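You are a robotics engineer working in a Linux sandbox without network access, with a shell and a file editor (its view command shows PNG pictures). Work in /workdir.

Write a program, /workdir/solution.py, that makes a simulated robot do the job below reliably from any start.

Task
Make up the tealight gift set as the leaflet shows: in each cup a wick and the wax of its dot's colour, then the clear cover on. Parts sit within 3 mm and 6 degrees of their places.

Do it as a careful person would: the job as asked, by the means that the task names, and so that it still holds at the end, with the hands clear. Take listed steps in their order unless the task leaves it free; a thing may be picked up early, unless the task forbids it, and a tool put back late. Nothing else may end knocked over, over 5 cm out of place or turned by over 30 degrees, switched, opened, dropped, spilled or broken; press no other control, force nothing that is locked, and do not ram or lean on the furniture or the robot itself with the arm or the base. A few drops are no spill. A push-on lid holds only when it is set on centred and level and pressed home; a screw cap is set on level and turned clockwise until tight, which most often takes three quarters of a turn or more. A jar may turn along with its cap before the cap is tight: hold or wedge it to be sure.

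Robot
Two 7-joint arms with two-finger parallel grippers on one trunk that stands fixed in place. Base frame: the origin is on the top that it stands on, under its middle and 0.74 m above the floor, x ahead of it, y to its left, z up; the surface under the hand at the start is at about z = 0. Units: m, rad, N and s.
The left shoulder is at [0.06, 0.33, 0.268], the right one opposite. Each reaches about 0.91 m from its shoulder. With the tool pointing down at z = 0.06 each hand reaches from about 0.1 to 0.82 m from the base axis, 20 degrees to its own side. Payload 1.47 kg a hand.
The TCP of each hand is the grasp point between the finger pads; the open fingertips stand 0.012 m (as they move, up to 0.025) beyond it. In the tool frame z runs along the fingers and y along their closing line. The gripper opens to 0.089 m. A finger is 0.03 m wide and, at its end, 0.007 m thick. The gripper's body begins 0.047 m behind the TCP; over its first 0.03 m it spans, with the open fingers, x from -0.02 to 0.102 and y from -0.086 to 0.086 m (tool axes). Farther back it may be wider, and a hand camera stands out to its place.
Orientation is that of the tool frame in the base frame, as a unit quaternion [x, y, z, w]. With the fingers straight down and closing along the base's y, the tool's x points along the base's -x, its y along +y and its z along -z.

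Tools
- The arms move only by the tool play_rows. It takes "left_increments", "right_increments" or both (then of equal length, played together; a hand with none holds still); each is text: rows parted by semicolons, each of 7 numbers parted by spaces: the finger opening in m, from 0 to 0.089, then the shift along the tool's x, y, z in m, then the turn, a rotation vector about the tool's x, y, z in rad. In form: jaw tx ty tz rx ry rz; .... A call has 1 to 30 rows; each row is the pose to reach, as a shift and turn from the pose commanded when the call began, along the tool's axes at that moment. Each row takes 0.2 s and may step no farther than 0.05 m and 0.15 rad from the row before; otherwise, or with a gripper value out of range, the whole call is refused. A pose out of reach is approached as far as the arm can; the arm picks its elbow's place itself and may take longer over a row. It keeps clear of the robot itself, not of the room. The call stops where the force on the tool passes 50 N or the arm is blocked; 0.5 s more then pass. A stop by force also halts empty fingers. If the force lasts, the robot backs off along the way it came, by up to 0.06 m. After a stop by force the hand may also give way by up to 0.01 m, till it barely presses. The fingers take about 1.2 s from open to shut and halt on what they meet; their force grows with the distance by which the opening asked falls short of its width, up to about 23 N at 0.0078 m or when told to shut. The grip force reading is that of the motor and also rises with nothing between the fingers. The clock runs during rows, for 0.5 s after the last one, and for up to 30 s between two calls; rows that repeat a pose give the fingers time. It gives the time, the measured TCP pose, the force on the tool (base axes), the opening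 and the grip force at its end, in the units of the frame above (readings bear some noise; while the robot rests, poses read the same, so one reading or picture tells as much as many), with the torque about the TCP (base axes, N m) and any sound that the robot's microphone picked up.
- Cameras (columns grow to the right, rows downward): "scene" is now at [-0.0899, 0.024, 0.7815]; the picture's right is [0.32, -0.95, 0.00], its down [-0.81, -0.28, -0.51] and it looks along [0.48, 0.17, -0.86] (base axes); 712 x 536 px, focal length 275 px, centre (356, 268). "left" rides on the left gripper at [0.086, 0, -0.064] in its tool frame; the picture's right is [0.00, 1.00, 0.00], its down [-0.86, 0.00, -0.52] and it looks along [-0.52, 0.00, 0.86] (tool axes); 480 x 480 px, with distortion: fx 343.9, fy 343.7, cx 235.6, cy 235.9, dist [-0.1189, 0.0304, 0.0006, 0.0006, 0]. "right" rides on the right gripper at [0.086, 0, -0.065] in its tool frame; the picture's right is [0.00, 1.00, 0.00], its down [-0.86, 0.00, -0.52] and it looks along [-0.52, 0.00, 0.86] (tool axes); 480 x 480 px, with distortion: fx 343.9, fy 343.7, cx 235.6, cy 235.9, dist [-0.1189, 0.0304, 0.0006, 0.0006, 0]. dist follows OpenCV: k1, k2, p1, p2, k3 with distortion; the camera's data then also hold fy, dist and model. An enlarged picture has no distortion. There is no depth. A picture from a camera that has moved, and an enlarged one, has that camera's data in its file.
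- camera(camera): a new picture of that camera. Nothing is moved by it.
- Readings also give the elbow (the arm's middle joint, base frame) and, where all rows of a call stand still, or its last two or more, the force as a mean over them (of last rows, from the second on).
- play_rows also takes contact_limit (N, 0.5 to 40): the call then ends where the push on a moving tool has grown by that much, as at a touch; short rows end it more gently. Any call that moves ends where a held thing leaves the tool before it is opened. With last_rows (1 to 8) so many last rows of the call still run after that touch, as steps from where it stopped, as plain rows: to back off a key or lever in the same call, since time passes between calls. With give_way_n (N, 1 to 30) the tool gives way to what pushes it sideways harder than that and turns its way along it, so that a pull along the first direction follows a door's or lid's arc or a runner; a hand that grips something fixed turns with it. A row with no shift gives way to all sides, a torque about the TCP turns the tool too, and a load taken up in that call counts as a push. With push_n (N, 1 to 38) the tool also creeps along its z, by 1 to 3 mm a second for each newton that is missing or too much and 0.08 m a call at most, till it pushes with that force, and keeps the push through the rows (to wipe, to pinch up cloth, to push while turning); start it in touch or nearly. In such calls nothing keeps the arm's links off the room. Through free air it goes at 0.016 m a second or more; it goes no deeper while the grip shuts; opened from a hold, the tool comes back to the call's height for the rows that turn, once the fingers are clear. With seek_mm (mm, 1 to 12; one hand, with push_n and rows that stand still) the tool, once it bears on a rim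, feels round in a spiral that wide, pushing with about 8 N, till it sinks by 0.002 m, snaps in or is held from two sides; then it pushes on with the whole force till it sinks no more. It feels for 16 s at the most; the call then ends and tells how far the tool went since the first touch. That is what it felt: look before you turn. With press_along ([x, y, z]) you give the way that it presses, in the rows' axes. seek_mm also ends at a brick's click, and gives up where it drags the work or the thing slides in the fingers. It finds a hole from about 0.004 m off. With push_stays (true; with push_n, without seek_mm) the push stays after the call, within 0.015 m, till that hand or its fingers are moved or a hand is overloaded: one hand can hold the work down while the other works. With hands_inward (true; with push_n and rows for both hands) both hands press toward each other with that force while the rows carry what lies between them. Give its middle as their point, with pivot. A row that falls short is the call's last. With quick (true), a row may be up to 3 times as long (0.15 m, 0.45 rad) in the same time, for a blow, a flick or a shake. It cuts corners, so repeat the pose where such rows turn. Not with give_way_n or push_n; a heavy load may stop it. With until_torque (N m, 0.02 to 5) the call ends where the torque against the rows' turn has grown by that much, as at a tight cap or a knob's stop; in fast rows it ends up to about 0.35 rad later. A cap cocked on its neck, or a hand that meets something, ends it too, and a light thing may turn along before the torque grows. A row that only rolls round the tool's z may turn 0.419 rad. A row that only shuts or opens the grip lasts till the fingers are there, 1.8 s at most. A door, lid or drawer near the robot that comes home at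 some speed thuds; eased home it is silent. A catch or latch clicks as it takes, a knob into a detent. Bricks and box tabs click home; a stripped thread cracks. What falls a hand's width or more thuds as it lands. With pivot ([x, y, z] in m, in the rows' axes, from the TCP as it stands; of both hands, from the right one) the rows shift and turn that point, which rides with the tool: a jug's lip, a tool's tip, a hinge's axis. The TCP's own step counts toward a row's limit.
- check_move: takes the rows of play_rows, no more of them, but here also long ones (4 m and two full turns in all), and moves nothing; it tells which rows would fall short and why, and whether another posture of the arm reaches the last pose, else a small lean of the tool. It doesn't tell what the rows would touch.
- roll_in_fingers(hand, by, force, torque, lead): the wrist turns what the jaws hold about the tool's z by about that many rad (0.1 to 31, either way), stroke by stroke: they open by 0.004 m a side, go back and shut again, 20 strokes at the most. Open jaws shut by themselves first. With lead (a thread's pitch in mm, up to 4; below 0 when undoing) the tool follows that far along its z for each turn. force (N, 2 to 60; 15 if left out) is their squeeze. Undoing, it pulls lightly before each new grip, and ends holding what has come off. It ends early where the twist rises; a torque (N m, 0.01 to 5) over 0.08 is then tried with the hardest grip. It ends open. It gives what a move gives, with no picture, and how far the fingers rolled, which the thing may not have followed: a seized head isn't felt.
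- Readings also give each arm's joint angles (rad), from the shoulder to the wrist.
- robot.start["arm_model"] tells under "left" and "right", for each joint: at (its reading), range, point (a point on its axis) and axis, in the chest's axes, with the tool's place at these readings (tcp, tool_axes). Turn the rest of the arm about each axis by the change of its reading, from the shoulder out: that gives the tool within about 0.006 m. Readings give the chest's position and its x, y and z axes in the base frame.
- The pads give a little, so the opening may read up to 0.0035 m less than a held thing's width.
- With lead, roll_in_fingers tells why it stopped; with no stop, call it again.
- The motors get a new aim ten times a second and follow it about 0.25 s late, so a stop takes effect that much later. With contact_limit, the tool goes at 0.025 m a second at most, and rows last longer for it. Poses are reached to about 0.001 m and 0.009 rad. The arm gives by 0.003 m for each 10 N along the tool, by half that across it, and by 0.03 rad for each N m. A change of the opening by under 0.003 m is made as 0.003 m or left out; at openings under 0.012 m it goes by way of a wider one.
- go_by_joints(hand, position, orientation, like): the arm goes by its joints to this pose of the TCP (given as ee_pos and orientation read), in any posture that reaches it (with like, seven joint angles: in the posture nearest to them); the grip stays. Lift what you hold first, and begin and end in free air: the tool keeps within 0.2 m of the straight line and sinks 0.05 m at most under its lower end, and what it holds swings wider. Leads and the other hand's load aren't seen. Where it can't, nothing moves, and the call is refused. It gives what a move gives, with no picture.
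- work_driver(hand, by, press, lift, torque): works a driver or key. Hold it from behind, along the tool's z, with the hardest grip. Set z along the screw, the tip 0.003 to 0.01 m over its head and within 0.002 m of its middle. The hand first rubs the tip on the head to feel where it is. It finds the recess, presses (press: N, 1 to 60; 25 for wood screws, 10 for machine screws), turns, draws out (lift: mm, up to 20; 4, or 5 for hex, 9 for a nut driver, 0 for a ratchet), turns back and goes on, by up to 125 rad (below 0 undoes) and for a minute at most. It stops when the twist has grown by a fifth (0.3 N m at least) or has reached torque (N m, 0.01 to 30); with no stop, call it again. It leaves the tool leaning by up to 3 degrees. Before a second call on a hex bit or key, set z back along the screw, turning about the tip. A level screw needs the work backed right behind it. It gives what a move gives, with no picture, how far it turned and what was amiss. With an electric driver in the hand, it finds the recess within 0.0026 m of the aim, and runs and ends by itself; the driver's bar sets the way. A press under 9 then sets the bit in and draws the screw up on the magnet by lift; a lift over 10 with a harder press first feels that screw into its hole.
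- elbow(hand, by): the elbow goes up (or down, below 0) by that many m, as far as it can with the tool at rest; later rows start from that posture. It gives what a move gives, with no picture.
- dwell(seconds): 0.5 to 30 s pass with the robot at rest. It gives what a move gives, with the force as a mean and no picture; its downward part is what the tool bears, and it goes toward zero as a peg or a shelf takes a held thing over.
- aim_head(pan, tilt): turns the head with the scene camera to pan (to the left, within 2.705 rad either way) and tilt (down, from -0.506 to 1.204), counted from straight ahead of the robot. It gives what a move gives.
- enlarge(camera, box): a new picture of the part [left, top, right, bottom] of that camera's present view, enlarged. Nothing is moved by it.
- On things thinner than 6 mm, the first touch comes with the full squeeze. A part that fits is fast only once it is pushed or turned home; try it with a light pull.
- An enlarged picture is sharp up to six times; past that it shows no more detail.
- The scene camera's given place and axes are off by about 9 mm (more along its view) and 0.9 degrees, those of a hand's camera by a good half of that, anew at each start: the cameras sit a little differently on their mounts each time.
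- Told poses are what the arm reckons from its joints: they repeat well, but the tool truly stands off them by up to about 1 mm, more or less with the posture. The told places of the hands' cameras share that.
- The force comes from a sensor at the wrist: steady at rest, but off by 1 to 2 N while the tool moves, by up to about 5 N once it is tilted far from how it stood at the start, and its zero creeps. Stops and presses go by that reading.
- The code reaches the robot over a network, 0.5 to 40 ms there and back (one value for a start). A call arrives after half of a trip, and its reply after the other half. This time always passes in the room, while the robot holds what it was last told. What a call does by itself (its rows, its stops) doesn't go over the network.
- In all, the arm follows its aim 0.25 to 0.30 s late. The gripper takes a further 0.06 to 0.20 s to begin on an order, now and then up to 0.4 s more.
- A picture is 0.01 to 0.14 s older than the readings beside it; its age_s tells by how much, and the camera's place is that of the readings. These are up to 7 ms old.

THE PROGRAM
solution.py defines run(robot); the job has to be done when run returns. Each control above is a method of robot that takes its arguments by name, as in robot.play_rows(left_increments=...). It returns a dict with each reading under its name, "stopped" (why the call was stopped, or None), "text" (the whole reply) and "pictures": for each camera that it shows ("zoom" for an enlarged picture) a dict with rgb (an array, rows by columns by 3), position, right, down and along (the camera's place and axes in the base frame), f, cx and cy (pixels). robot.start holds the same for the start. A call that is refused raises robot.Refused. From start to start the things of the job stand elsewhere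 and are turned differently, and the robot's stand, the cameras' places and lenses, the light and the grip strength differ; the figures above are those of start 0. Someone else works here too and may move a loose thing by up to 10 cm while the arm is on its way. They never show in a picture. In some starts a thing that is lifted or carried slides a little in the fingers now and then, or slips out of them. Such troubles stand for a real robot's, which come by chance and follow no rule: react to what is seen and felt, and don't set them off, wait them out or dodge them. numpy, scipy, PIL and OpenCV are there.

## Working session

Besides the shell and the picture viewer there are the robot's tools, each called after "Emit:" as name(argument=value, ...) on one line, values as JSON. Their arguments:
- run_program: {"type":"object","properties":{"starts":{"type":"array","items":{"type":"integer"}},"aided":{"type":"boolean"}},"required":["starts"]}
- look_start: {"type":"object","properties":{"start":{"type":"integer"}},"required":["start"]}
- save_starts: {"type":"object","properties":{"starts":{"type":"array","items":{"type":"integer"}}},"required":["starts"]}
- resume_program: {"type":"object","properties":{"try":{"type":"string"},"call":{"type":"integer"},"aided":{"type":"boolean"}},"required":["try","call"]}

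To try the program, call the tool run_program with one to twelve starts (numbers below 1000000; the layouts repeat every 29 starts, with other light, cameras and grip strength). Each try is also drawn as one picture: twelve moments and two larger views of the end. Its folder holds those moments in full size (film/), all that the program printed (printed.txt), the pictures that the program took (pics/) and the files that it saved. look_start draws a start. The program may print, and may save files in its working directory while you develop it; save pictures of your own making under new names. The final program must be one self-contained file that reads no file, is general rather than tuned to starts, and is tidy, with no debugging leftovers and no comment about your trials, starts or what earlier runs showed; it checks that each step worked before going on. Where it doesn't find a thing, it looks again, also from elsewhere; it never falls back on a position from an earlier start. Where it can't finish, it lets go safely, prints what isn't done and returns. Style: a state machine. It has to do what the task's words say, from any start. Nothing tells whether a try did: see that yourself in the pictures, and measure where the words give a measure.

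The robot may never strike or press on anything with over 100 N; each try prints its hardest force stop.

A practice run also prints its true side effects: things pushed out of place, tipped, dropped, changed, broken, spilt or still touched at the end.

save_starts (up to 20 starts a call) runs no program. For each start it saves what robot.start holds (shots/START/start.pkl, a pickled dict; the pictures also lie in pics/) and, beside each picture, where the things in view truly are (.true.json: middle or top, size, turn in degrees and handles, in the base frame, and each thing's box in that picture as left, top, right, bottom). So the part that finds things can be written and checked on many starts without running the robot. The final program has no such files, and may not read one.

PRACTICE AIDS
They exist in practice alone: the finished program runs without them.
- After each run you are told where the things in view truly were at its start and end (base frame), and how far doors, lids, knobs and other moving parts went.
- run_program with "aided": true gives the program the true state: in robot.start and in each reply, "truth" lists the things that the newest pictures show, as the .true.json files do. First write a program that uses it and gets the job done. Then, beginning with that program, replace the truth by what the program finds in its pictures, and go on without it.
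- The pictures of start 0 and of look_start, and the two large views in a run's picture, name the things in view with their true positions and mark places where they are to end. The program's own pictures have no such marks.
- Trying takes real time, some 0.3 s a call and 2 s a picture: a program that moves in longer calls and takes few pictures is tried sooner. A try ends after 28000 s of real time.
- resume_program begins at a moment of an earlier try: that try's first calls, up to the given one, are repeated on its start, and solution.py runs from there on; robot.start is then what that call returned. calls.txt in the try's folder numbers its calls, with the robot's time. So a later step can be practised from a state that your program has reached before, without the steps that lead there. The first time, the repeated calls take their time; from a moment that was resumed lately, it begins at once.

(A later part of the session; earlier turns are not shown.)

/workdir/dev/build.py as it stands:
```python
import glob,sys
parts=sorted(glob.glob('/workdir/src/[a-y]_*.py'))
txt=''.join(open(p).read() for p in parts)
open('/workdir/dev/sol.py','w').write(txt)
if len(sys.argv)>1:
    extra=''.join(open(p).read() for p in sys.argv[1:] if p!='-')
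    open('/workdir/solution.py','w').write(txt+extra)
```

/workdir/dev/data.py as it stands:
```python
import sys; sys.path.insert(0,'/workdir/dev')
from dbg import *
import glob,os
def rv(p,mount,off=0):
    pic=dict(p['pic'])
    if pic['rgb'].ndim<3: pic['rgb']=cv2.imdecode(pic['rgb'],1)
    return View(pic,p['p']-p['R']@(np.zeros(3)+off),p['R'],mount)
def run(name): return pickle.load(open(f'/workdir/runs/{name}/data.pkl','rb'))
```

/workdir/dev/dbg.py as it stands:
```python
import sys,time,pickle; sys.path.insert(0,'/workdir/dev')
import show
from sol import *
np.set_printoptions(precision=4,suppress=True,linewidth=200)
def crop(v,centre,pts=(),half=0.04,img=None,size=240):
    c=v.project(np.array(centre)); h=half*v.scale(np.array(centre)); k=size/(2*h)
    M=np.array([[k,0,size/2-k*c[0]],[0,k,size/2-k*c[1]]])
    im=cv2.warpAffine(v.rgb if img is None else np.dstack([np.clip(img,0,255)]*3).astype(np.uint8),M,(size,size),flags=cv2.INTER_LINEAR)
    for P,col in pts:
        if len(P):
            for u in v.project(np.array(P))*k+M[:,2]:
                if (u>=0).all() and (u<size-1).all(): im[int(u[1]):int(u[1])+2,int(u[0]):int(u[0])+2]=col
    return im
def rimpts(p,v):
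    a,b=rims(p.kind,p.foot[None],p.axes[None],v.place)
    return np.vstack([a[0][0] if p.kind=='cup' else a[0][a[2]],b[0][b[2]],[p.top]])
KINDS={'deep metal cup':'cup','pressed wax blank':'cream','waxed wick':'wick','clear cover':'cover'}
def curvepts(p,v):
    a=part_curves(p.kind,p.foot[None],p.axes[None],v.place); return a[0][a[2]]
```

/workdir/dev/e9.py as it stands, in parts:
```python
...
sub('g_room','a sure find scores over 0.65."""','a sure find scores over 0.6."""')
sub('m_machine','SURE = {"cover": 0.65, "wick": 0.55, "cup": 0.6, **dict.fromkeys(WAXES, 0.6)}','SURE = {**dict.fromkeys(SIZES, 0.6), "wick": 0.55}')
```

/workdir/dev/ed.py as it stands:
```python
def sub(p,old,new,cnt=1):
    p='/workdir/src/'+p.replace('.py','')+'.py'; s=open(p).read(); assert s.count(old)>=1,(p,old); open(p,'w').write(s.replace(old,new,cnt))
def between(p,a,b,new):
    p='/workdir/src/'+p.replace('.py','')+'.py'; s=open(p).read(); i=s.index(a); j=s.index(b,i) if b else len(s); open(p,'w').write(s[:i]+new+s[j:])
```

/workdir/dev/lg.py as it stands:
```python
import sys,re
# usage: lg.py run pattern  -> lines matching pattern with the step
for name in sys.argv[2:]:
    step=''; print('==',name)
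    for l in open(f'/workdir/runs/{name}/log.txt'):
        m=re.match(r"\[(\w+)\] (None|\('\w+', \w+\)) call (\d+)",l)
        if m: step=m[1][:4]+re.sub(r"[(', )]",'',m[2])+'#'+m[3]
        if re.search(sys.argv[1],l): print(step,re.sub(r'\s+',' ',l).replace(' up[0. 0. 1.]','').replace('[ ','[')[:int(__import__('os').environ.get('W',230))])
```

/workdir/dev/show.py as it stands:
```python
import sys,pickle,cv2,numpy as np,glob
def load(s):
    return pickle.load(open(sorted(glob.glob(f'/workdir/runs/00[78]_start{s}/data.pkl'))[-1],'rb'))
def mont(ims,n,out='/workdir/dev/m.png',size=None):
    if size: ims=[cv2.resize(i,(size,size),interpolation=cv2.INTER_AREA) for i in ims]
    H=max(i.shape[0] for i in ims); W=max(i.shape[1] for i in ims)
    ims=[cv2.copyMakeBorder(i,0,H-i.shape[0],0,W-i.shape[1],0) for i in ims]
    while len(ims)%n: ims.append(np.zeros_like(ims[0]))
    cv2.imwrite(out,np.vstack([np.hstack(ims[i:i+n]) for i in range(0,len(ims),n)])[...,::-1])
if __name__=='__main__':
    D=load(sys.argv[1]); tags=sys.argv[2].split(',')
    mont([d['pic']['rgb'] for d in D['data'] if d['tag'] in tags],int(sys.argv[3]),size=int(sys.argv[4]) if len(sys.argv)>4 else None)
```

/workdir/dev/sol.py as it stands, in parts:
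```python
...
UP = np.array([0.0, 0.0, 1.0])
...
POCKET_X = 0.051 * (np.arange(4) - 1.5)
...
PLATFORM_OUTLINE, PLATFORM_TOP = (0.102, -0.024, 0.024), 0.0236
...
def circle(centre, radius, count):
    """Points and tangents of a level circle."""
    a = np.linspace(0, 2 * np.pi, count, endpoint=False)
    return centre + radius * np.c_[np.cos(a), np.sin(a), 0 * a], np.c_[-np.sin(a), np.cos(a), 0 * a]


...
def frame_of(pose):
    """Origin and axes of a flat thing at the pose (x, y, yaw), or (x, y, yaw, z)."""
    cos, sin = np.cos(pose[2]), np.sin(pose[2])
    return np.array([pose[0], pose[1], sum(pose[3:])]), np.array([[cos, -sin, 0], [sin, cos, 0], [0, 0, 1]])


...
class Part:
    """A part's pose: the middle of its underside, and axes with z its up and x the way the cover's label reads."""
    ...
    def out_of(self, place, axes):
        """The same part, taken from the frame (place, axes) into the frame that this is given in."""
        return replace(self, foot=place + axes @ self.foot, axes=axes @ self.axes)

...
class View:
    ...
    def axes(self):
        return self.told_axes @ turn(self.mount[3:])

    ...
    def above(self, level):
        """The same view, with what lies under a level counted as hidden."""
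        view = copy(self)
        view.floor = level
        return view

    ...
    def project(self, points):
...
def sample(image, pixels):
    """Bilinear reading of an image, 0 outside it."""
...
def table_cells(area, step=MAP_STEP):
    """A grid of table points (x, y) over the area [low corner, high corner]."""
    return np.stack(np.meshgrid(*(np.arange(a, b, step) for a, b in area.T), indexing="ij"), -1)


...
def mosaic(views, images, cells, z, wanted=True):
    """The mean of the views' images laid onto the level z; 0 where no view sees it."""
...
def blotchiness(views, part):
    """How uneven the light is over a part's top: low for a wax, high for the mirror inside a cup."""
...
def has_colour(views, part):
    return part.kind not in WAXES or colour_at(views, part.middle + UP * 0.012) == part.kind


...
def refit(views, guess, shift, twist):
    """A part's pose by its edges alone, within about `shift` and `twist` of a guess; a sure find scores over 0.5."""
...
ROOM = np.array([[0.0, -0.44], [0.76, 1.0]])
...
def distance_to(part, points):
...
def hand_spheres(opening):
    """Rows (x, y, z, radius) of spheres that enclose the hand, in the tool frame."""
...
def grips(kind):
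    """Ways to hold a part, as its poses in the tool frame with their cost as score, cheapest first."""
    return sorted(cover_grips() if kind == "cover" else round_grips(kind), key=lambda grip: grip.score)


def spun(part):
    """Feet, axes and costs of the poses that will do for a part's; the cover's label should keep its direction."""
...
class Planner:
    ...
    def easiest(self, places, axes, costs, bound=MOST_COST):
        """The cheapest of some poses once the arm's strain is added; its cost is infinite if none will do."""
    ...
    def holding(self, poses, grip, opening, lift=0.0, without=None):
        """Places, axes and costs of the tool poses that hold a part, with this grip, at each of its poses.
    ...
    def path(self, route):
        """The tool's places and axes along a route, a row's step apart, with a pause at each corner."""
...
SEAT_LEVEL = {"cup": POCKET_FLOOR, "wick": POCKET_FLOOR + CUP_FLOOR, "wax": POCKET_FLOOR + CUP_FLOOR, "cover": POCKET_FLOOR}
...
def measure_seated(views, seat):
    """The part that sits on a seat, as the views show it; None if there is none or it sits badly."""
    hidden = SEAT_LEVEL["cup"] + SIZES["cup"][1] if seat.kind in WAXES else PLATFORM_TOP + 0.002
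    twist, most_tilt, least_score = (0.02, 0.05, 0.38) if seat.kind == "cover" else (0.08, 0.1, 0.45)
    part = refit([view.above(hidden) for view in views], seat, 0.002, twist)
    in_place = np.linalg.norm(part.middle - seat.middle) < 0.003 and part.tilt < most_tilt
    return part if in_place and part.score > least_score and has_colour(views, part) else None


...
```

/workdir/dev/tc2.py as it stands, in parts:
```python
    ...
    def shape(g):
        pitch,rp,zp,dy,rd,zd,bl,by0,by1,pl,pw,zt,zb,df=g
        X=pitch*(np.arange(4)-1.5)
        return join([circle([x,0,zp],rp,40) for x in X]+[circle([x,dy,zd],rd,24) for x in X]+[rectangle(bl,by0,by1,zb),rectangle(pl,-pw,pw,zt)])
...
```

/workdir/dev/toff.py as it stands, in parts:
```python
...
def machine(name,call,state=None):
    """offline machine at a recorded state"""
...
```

```bash
cd /workdir/dev; W=250 python3 lg.py 'examined|loose' 020_start258 | sed -n '/wax2#5[3-9]/,/locacov/p' | grep -v "'cup'\|'wick'" | head -14; cat > t7.py <<'E'
from data import *
from show import mont
D=run('020_start258'); ims=[]
for d in D['data']:
    if d['state']=='inspect' and d['call']<600: 
        ims+=[rv(p,D['mount']).rgb for p in d['pics'] if p['box']][2:6]; print(d['colours'],d['call'])
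mont(ims,4,size=300)
E
python3 t7.py
```

```text
inspwax2#563  examined ('wax', 0) 0.814 None None 
inspwax2#563  examined ('wax', 1) 0.806 <cream [305.8 146.6 28.8] up[0.09 0.01 1. ] t5 s0.56> [1.4124 0.0999 -1.9882] 
inspwax2#563  examined ('wax', 2) 0.711 None None 
inspwax2#563  examined ('wax', 3) 0.807 <teal [206.5 120.9 30.4] up[-0. -0. 1.] t0 s0.84 err[0.5 -0.1 -0.6] t0> [0.6306 0.3244 -0.5239] 
takewax2#595  loose 3 missing [] [] 
inspwax2#645  examined ('wax', 0) 0.823 None None 
inspwax2#645  examined ('wax', 1) 0.896 <cream [305.2 143.9 30. ] up[0.01 -0.06 1. ] t3 s0.53> [0.8829 -2.1368 -1.194 ] 
inspwax2#645  examined ('wax', 2) 0.806 None None 
inspwax2#645  examined ('wax', 3) 0.756 <teal [206.5 121. 30.3] up[-0.01 0. 1. ] t0 s0.80 err[0.5 -0. -0.7] t0> [0.8789 0.3709 -0.3611] 
takewax2#677  loose 3 missing [] [] 
veriwax2#707  examined ('wax', 2) 0.768 <purple [255.8 133. 31. ] up[0.01 -0. 1. ] t0 s0.86 err[0.8 0. -0. ] t0> [0.5854 -0.2399 0.2494] 
veriwax0#747  examined ('wax', 0) 0.813 <pink [352.8 159.4 31. ] up[0.01 -0.01 1. ] t1 s0.78 err[0.8 0.4 -0. ] t0> [-0.6018 0.289 -0.1398] 
inspcoverNone#813  examined ('cover', None) 0.686 None None 
takecoverNone#820  loose 1 missing [] ['<cover [341.3 -121.4 42.7] up[0.08 0.48 0.87] t29 s0.86 err[0.3 -0.4 0.7] t28>'] 
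['pink', 'cream', 'purple', 'teal'] 360
['pink', 'cream', 'purple', 'teal'] 563
```

View /workdir/dev/m.png

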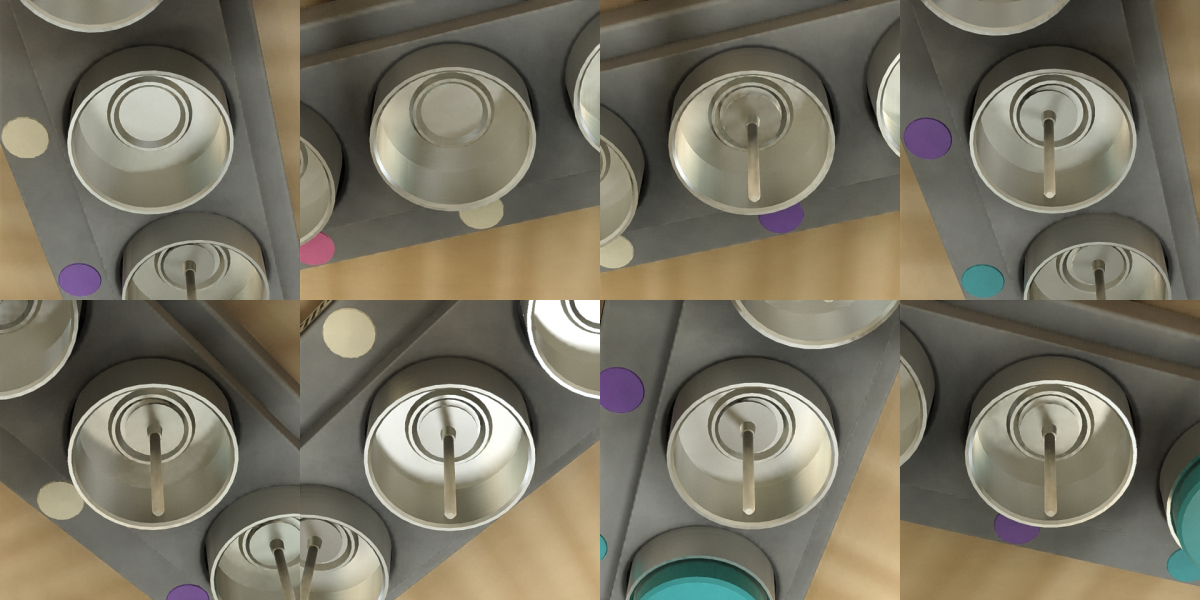

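```bash
cd /workdir/dev; cat > tver8.py <<'E'
from data import *
import multiprocessing as mp, sys
cv2.setNumThreads(1)
def job(name):
    D=run(name); out=[]
    for d,e in zip(D['data'],D['data'][1:]):
        if d['state']!='verify' or not d['pics']: continue
        step=d['step']
        if step[0]=='cover': continue
        pos=step[0]=='wax'
        if pos and d['colours'][step[1]]!='cream' or step not in e['seated']: continue
        if not pos and (step[0]=='cup' or step[1]%2): continue
        Z=[rv(p,D['mount']) for p in d['pics'] if p['box']]
        seat=Part('cream',np.array([POCKET_X[step[1]],0,SEAT_LEVEL['wax']])).out_of(*frame_of(e['holder']))
        p=refit([v.above(0.035) for v in Z],seat,0.002,0.08)
        rings=np.array([circle(UP*0.024,r,48)[0] for r in np.arange(0.006,0.0151,0.0005)])@seat.axes.T+seat.foot
        rough=[np.percentile(np.abs(np.diff(sample(v.light,v.project(rings)),axis=0)),90) for v in Z]
        spread=[np.subtract(*np.percentile(sample(v.light,v.project(rings)),[90,10])) for v in Z]
        out.append((pos,p.score,float(blotchiness(Z,seat)),min(rough),max(rough),min(spread),max(spread),int(name[-3:])))
    return out
names=sorted(os.path.basename(n) for a in ('016_*','018_*','020_*') for n in glob.glob('/workdir/runs/'+a))
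with mp.Pool(2) as pool: R=np.array(sum(pool.map(job,names),[]))
for pos in (1,0):
    r=R[R[:,0]==pos]; print('pos' if pos else 'neg',len(r))
    for i,n in enumerate('score blotch minrough maxrough minspread maxspread'.split()): print('  ',n,np.nanpercentile(r[:,i+1],[0,5,50,95,100]).round(3))
E
python3 tver8.py
```

```text
pos 29
   score [0.586 0.676 0.719 0.796 0.825]
   blotch [0.01  0.012 0.017 0.023 0.024]
   minrough [0.006 0.007 0.01  0.017 0.02 ]
   maxrough [0.008 0.009 0.012 0.018 0.022]
   minspread [0.017 0.026 0.054 0.136 0.155]
   maxspread [0.039 0.052 0.105 0.194 0.206]
neg 63
   score [0.452 0.506 0.567 0.63  0.672]
   blotch [0.124 0.146 0.184 0.217 0.257]
   minrough [0.059 0.066 0.09  0.121 0.133]
   maxrough [0.089 0.092 0.122 0.17  0.198]
   minspread [0.383 0.414 0.54  0.724 0.797]
   maxspread [0.442 0.502 0.674 0.882 0.913]
```

```bash
cd /workdir/dev; cat > tver9.py <<'E'
from data import *
import multiprocessing as mp, sys
cv2.setNumThreads(1)
NAME={'cup':'deep metal cup','wick':'waxed wick','cover':'clear cover','cream':'pressed wax blank'}
def job(name):
    D=run(name); out=[]
    for d,e in zip(D['data'],D['data'][1:]):
        if d['state'] not in('verify','inspect') or not d['pics']: continue
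        P=d['pics']; boxes=[p for p in P if p['box']]
        groups=[boxes[i:i+2] for i in range(0,len(boxes),2)] if boxes else [P]
        for n,g in enumerate(groups):
            pocket=None if not boxes else (d['step'][1] if d['state']=='verify' else n)
            Z=[rv(p,D['mount']) for p in g]; T=[t for p in P for t in p['truth']]
            def there(kind,seat): return any(t['name']==NAME[kind] and np.linalg.norm(seat.middle-t['centre'])<0.0035 for t in T)
            def mk(kind,layer): return Part(kind,np.array([0 if pocket is None else POCKET_X[pocket],0,SEAT_LEVEL[layer]])).out_of(*frame_of(e['holder']))
            if pocket is not None and there('cream',mk('cream','wax')):
                if d['colours'][pocket]=='cream': out.append(('blotch',1,float(blotchiness(Z,mk('cream','wax'))),0,0,name[-3:],d['call']))
                continue
            for kind in ['cover'] if pocket is None else ['cup','wick']:
                seat=mk(kind,kind); pos=there(kind,seat)
                if pos and kind!='cover' and (d['call']%3): continue
                p=refit([v.above(PLATFORM_TOP+0.002) for v in Z],seat,0.002,0.02 if kind=='cover' else 0.08)
                out.append((kind,int(pos),p.score,np.linalg.norm(p.middle-seat.middle)*1000,p.tilt,name[-3:],d['call']))
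    return out
names=sorted(os.path.basename(n) for a in ('016_*','018_*','020_*') for n in glob.glob('/workdir/runs/'+a))
with mp.Pool(2) as pool: R=sum(pool.map(job,names),[])
for k in ('blotch','cup','wick','cover'):
  for pos in (1,0):
    r=[x for x in R if x[0]==k and x[1]==pos]
    if not r: continue
    r.sort(key=lambda x:x[2]*(1 if pos and k!='blotch' else -1))
    print(k,pos,len(r),np.nanpercentile([x[2] for x in r],[0,5,50,95,100]).round(3),[(round(float(x[2]),2),round(float(x[3]),1),x[5],x[6]) for x in r[:4]])
E
time python3 tver9.py
```

```text
blotch 1 33 [0.009 0.011 0.017 0.023 0.024] [(0.02, 0.0, '257', 542), (0.02, 0.0, '230', 774), (0.02, 0.0, '205', 549), (0.02, 0.0, '179', 644)]
cup 1 150 [0.664 0.758 0.835 0.87  0.878] [(0.66, 0.8, '258', 360), (0.69, 1.0, '258', 360), (0.72, 1.9, '192', 903), (0.72, 1.1, '224', 435)]
cup 0 22 [0.223 0.349 0.41  0.45  0.51 ] [(0.51, 6.8, '212', 241), (0.45, 6.6, '213', 127), (0.44, 6.8, '184', 293), (0.43, 5.0, '213', 127)]
wick 1 73 [0.643 0.664 0.716 0.763 0.772] [(0.64, 0.6, '258', 645), (0.65, 1.6, '254', 381), (0.65, 1.2, '258', 360), (0.66, 0.8, '192', 903)]
wick 0 229 [0.105 0.162 0.217 0.26  0.427] [(0.43, 5.5, '192', 180), (0.29, 3.4, '230', 179), (0.28, 3.3, '230', 217), (0.28, 3.6, '230', 571)]
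cover 1 30 [0.429 0.441 0.524 0.643 0.647] [(0.43, 0.8, '195', 1231), (0.44, 0.9, '195', 1279), (0.44, 1.0, '195', 1183), (0.45, 0.9, '195', 1336)]
cover 0 73 [0.121 0.155 0.213 0.236 0.244] [(0.24, 1.4, '258', 1061), (0.24, 1.3, '230', 1102), (0.24, 2.2, '257', 725), (0.24, 2.8, '213', 865)]
real	3m42.703s
user	6m44.657s
sys	0m27.371s
```

```bash
cd /workdir/dev; cat > e10.py <<'E'
from ed import *
sub('m_machine','(0.02, 0.05, 0.38) if seat.kind == "cover" else (0.08, 0.1, 0.45)','(0.02, 0.05, 0.34) if seat.kind == "cover" else (0.08, 0.1, 0.5)')
sub('m_machine','''    return part if in_place and part.score > least_score and has_colour(views, part) else None
''','''    bare_cup = seat.kind == "cream" and blotchiness(views, seat) > 0.07
    return part if in_place and part.score > least_score and has_colour(views, part) and not bare_cup else None
''')
E
python3 e10.py; python3 build.py; for s in 244 247 255 249; do W=200 python3 lg.py 'DROP|located <cov|shift.*|SETBACK|left the tool|close look|touched' 020_start$s | grep -i "cover\|==" | sed 's/coverNone//; s/play_rows stop: stopped in//; s/; the commanded.*\[\]//' | head -22; done
```

```text
== 020_start244
loca#648  located <cover [400.8 -85.7 32.9] up[-0.01 0.01 1. ] t1 s1.01 err[-0.2 -0.7 0.9] t0> 
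gras#654  shift [0.0004 0.0007 0. ] 0.780 
inse#671  DROP [0.32 -0.04 0.13] -0.0 False 
loca#709  located <cover [454. -56.2 27.8] up[-0.17 0.02 -0.98] t170 s0.82 err[-0. -1.2 -1.2] t169> 
gras#715  shift [-0.0002 0.0005 0. ] 0.443 
set_#726  touched [0.0002 0. -0.0002] 
loca#733  located <cover [348.3 461. 36.7] up[-0.53 0.85 -0. ] t90 s0.90 err[0.3 1. 0.7] t90> 
gras#742  shift [0.0032 0.0005 0. ] 0.417 
gras#742  !! SETBACK the part has been moved w 0.0648 
loca#785  located <cover [348.4 460.4 36.5] up[-0.53 0.85 -0.02] t91 s0.98 err[0.4 0.4 0.5] t90> 
gras#791  shift [0.0016 0.0004 0. ] 0.537 
set_#802  touched [-0.0001 -0.0006 0.0003] 
loca#809  located <cover [331.1 -89.1 32.4] up[-0. -0. 1.] t0 s0.96 err[0.1 -0.1 0.4] t0> 
gras#817  shift [-0.0004 0.0003 0. ] 0.748 
inse#832  DROP [0.32 0.17 0.18] -0.0 True 
loca#872  located <cover [253. 95.8 27.2] up[0.01 -0.05 -1. ] t177 s0.85 err[1. -0.2 -0.8] t176> 
gras#878  shift [-0.001 0.0008 0. ] 0.484 
set_#889  #890  row 12 (left hand): the held thing left the tool p [0.315, 0.212, 0.2911] F [-0.8, -0.1, 0.2] w 0.048 
set_#889  !! SETBACK the move was cut short w 0.048 
take#930  close look <cover [431.3 188.3 36.8] up[-0.08 0.06 -1. ] t174 s0.43> <cover [442.5 213.2 51. ] up[0.06 0.18 0.98] t11 s0.20> 
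take#930  close look <cover [373.3 217.2 40.2] up[0.11 -0.98 -0.19] t101 s0.35> <cover [379.1 227.3 39.7] up[-0.06 0.26 -0.96] t164 s0.42 err[4.1 -2.7 -17.3] t154> 
== 020_start247
loca#553  located <cover [412.2 19.2 33.2] up[-0.01 0.01 1. ] t1 s0.96 err[0.2 -0.8 1.2] t0> 
gras#559  shift [0. 0.001 0. ] 0.733 
inse#576  DROP [0.3 0.31 0.2 ] 0.0 True 
take#616  close look <cover [393. 344.5 33. ] up[0.18 -0.02 -0.98] t170 s0.34> <cover [379.9 324.7 45.1] up[-0.2 -0.07 -0.98] t168 s0.30> 
take#616  close look <cover [459.9 393.8 61.2] up[0.24 -0.27 -0.93] t159 s0.34> <cover [451.9 389.7 38.6] up[-0.04 0.08 -1. ] t175 s0.28> 
sear#629  close look <cover [327.4 405.6 23.9] up[0.01 0. -1. ] t180 s0.59 err[0.4 -0.4 0.9] t180> <cover [327.6 405.4 23.6] up[-0. 0.01 -1. ] t179 s0.66 err[0.6 -0.6 0.6] t180> 
loca#647  located <cover [327.8 405.9 23.2] up[-0. -0.01 -1. ] t180 s0.66 err[0.8 -0.1 0.2] t180> 
gras#653  shift [-0.0006 -0.0006 0. ] 0.365 
gras#653  !! SETBACK the part has been moved w 0.0646 
take#695  close look <cover [307.7 -330. 40.5] up[-0.12 -0.19 -0.97] t167 s0.41> <cover [320.3 -304.5 35.7] up[-0.1 -0.07 -0.99] t173 s0.29> 
take#695  close look <cover [356.1 398.9 50.5] up[-0.1 -0.95 -0.3 ] t107 s0.30> <cover [375.9 401.1 48.9] up[-0.12 -0.98 -0.16] t99 s0.38> 
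sear#707  close look <cover [334.6 275.1 31.8] up[0.06 0.29 -0.96] t163 s0.56> <cover [343.2 294.9 23.4] up[0. -0. -1.] t180 s0.57> 
sear#707  !! SETBACK no such part is in sight w 0.089 
loca#762  located <cover [327.6 405.9 24.1] up[-0.01 0.01 -1. ] t179 s0.66 err[0.6 -0.1 1.1] t180> 
gras#769  shift [0.0003 -0.0003 0. ] 0.359 
gras#769  !! SETBACK the part has been moved w 0.0646 
take#815  close look <cover [466.6 244.2 44.5] up[0.06 -0.13 -0.99] t172 s0.45> <cover [471.8 238.6 30.6] up[0.02 -0. 1. ] t1 s0.16> 
sear#822  close look <cover [345. 295.4 24.4] up[-0.01 -0.05 -1. ] t177 s0.51> <cover [354. 268. 30.4] up[0.09 0.31 -0.95] t161 s0.50> 
sear#822  !! SETBACK no such part is in sight w 0.089 
take#881  close look <cover [298.2 406.2 31.7] up[0.1 0.98 -0.2 ] t101 s0.32> <cover [319.4 406.7 24.1] up[0.01 -0.01 -1. ] t179 s0.44 err[-7.6 0.7 1.1] t180> 
sear#887  close look <cover [347.5 293.6 38.7] up[0.02 0.15 -0.99] t171 s0.59> <cover [356.4 291.6 28.1] up[-0.06 -0.2 -0.98] t168 s0.39> 
== 020_start255
loca#554  located <cover [400.5 -135.1 32.8] up[0.01 -0.01 1. ] t0 s0.88 err[-0.5 -0.1 0.8] t0> 
gras#560  shift [0.0002 -0.0004 0. ] 0.664 
inse#576  DROP [0.32 -0.08 0.19] 0.0 False 
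loca#616  located <cover [276.4 7.8 33.3] up[-0.03 0.46 -0.89] t152 s0.86 err[0.4 -0.2 0.3] t153> 
gras#622  shift [0.0001 -0.0001 0. ] 0.369 
gras#622  !! SETBACK the part has been moved w 0.0648 
loca#665  located <cover [276. 8. 33.1] up[-0.04 0.45 -0.89] t153 s0.87 err[-0. 0. 0.1] t153> 
gras#671  shift [0. -0.0003 0. ] 0.395 
gras#671  !! SETBACK the part has been moved w 0.0648 
loca#714  located <cover [276.3 8.3 33.9] up[-0.05 0.47 -0.88] t152 s0.86 err[0.3 0.3 0.9] t153> 
gras#720  shift [0.0018 -0.0003 0. ] 0.374 
gras#720  !! SETBACK the part has been moved w 0.0648 
loca#766  located <cover [275.9 8. 33.2] up[-0.04 0.45 -0.89] t153 s0.87 err[-0.1 0. 0.2] t153> 
gras#772  shift [0.0002 -0.0003 0. ] 0.433 
set_#785  touched [-0. -0.0002 0.0011] 
loca#791  located <cover [348.8 344.6 36.9] up[-0.5 0.87 -0. ] t90 s0.85 err[-0.2 -0.4 0.9] t90> 
gras#799  shift [0.0029 0.0007 0. ] 0.500 
set_#810  touched [0.0004 -0.0001 0.0006] 
loca#817  located <cover [331.3 -105.6 33.1] up[-0.01 0.01 1. ] t1 s0.93 err[0.3 -0.6 1.1] t0> 
gras#825  shift [-0.0001 0. 0. ] 0.706 
inse#840  DROP [0.34 0.36 0.19] -0.0 False 
== 020_start249
loca#580  located <cover [424.8 -121.8 33.2] up[0.01 0.02 1. ] t1 s0.92 err[-0.2 0.2 1.2] t0> 
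gras#586  shift [0.0003 -0.0008 0. ] 0.589 
inse#601  DROP [0.31 0.19 0.17] 0.0 True 
take#641  close look <cover [420. 95.3 47.1] up[0.58 0.78 -0.24] t104 s0.41> <cover [420.5 99.2 36. ] up[0.61 0.79 -0.03] t92 s0.50> 
take#641  close look <cover [419.5 84.2 59.6] up[0.75 0.66 -0.05] t93 s0.37> <cover [414.1 86.8 36.7] up[0.72 0.69 -0.05] t93 s0.38> 
take#641  close look <cover [309.2 -315.3 43.8] up[-0.2 0.02 -0.98] t169 s0.37> <cover [320.6 -290.7 30.9] up[-0.08 0.01 1. ] t4 s0.19> 
sear#660  close look <cover [318.7 177.5 44.9] up[-0.08 -0.15 0.98] t10 s0.96 err[0.7 0.5 -0.1] t9> <cover [318.4 177.1 44.2] up[-0.06 -0.14 0.99] t9 s0.87 err[0.4 0.1 -0.8] t9> 
loca#679  located <cover [318.4 177.5 44.7] up[-0.05 -0.14 0.99] t8 s0.88 err[0.4 0.5 -0.3] t9> 
gras#685  shift [-0.0008 -0.0002 0. ] 0.700 
inse#700  DROP [0.35 -0.04 0.15] 0.3 False 
loca#740  located <cover [452.7 -29.9 31.2] up[-0.07 0.03 -1. ] t176 s0.71 err[-0.3 0.1 1.2] t169> 
gras#746  !! SETBACK there is no room to take the part w 0.0888 
take#784  close look <cover [445.9 -28. 48.5] up[0.09 -0.19 -0.98] t168 s0.57 err[-7.1 2. 18.5] t169> <cover [453.3 -30. 30.2] up[-0.19 0.02 -0.98] t169 s0.78 err[0.3 0. 0.2] t169> 
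loca#790  located <cover [449.7 -27.1 43.6] up[0.95 0.05 -0.31] t108 s0.47 err[-3.3 2.9 13.6] t169> 
loca#790  !! SETBACK the part is not where it was w 0.0888 
loca#836  located <cover [453.8 -29.3 28.5] up[-0.14 0.02 -0.99] t172 s0.83 err[0.8 0.7 -1.5] t169> 
gras#843  !! SETBACK there is no room to take the part w 0.0888 
loca#881  located <cover [453.5 -29.8 30.3] up[-0.2 0.02 -0.98] t169 s0.86 err[0.5 0.2 0.3] t169> 
gras#887  !! SETBACK there is no room to take the part w 0.0888 
loca#924  located <cover [453.3 -30.2 30.3] up[-0.18 0.02 -0.98] t170 s0.70 err[0.3 -0.2 0.3] t169> 
gras#930  !! SETBACK there is no room to take the part w 0.0888 
```

```bash
cd /workdir/dev; W=200 python3 lg.py 'located <cov|SETBACK' 020_start255 | tail -12 | head -3; cat > t9.py <<'E'
from toff import *
from show import mont
ims=[]
for name,call in (('020_start258',1074),('020_start255',None),('020_start249',887)):
    D=run(name)
    if call is None: call=[d['call'] for d in D['data'] if d['state']=='grasp'][-3]
    m,d=machine(name,call,'grasp'); part=m.part; sc=m.scene
    for g in grips('cover'):
        if g.score>0.01: continue
        pl,to,co=m.planner.holding(spun(part),g,0.065,without=part)
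        for i in range(2):
            if np.isfinite(co[i]):
                sp=hand_spheres(0.065); C=sp[:,:3]@to[i].T+pl[i]
                print(name,call,round(co[i],1),[round(float((s(C)-sp[:,3]).min()),3) for s in sc.obstacles],m.planner.easiest(pl[i:i+1],to[i:i+1],co[i:i+1]*0).cost)
    cells=table_cells(ROOM,0.004); pts=np.dstack([cells,np.full(cells.shape[:2],0.03)])
    im=np.dstack([mosaic(m.sweep,[v.rgb[...,c].astype(np.float32) for v in m.sweep],cells,0.02) for c in range(3)]).astype(np.uint8)
    for s in sc.obstacles: im[np.abs(s(pts))<0.003]=(255,0,0)
    im[np.abs(distance_to(part,pts))<0.002]=(0,0,255); ims.append(cv2.resize(im,None,fx=1.5,fy=1.5))
mont(ims,2)
E
python3 t9.py | awk 'NR%2==1'
```

```text
locacoverNone#975  located <cover [336.8 515.3 36.9] up[-0.03 -1. -0.01] t91 s0.83 err[-0.2 0.3 0.9] t90> 
grascoverNone#981  !! SETBACK there is no room to take the part w 0.0888 
locacoverNone#1021  located <cover [336.9 515.2 36.7] up[-0.03 -1. 0. ] t90 s0.76 err[-0.1 0.2 0.7] t90> 
020_start258 1074 15.2 [0.222, -0.007, 0.958] 0.8170363431447125
020_start258 1074 15.2 [0.215, -0.007, 0.958] 0.7309892967384705
020_start255 1073 47.9 [0.147, -0.022, 0.717] 0.48734534453063477
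020_start255 1073 45.9 [0.142, -0.022, 0.717] 0.11687432718313291
020_start249 887 66.7 [-0.033, 0.517, 0.174] 0.18778468780798788
020_start249 887 66.7 [-0.033, 0.535, 0.123] 0.09257730094773364
```

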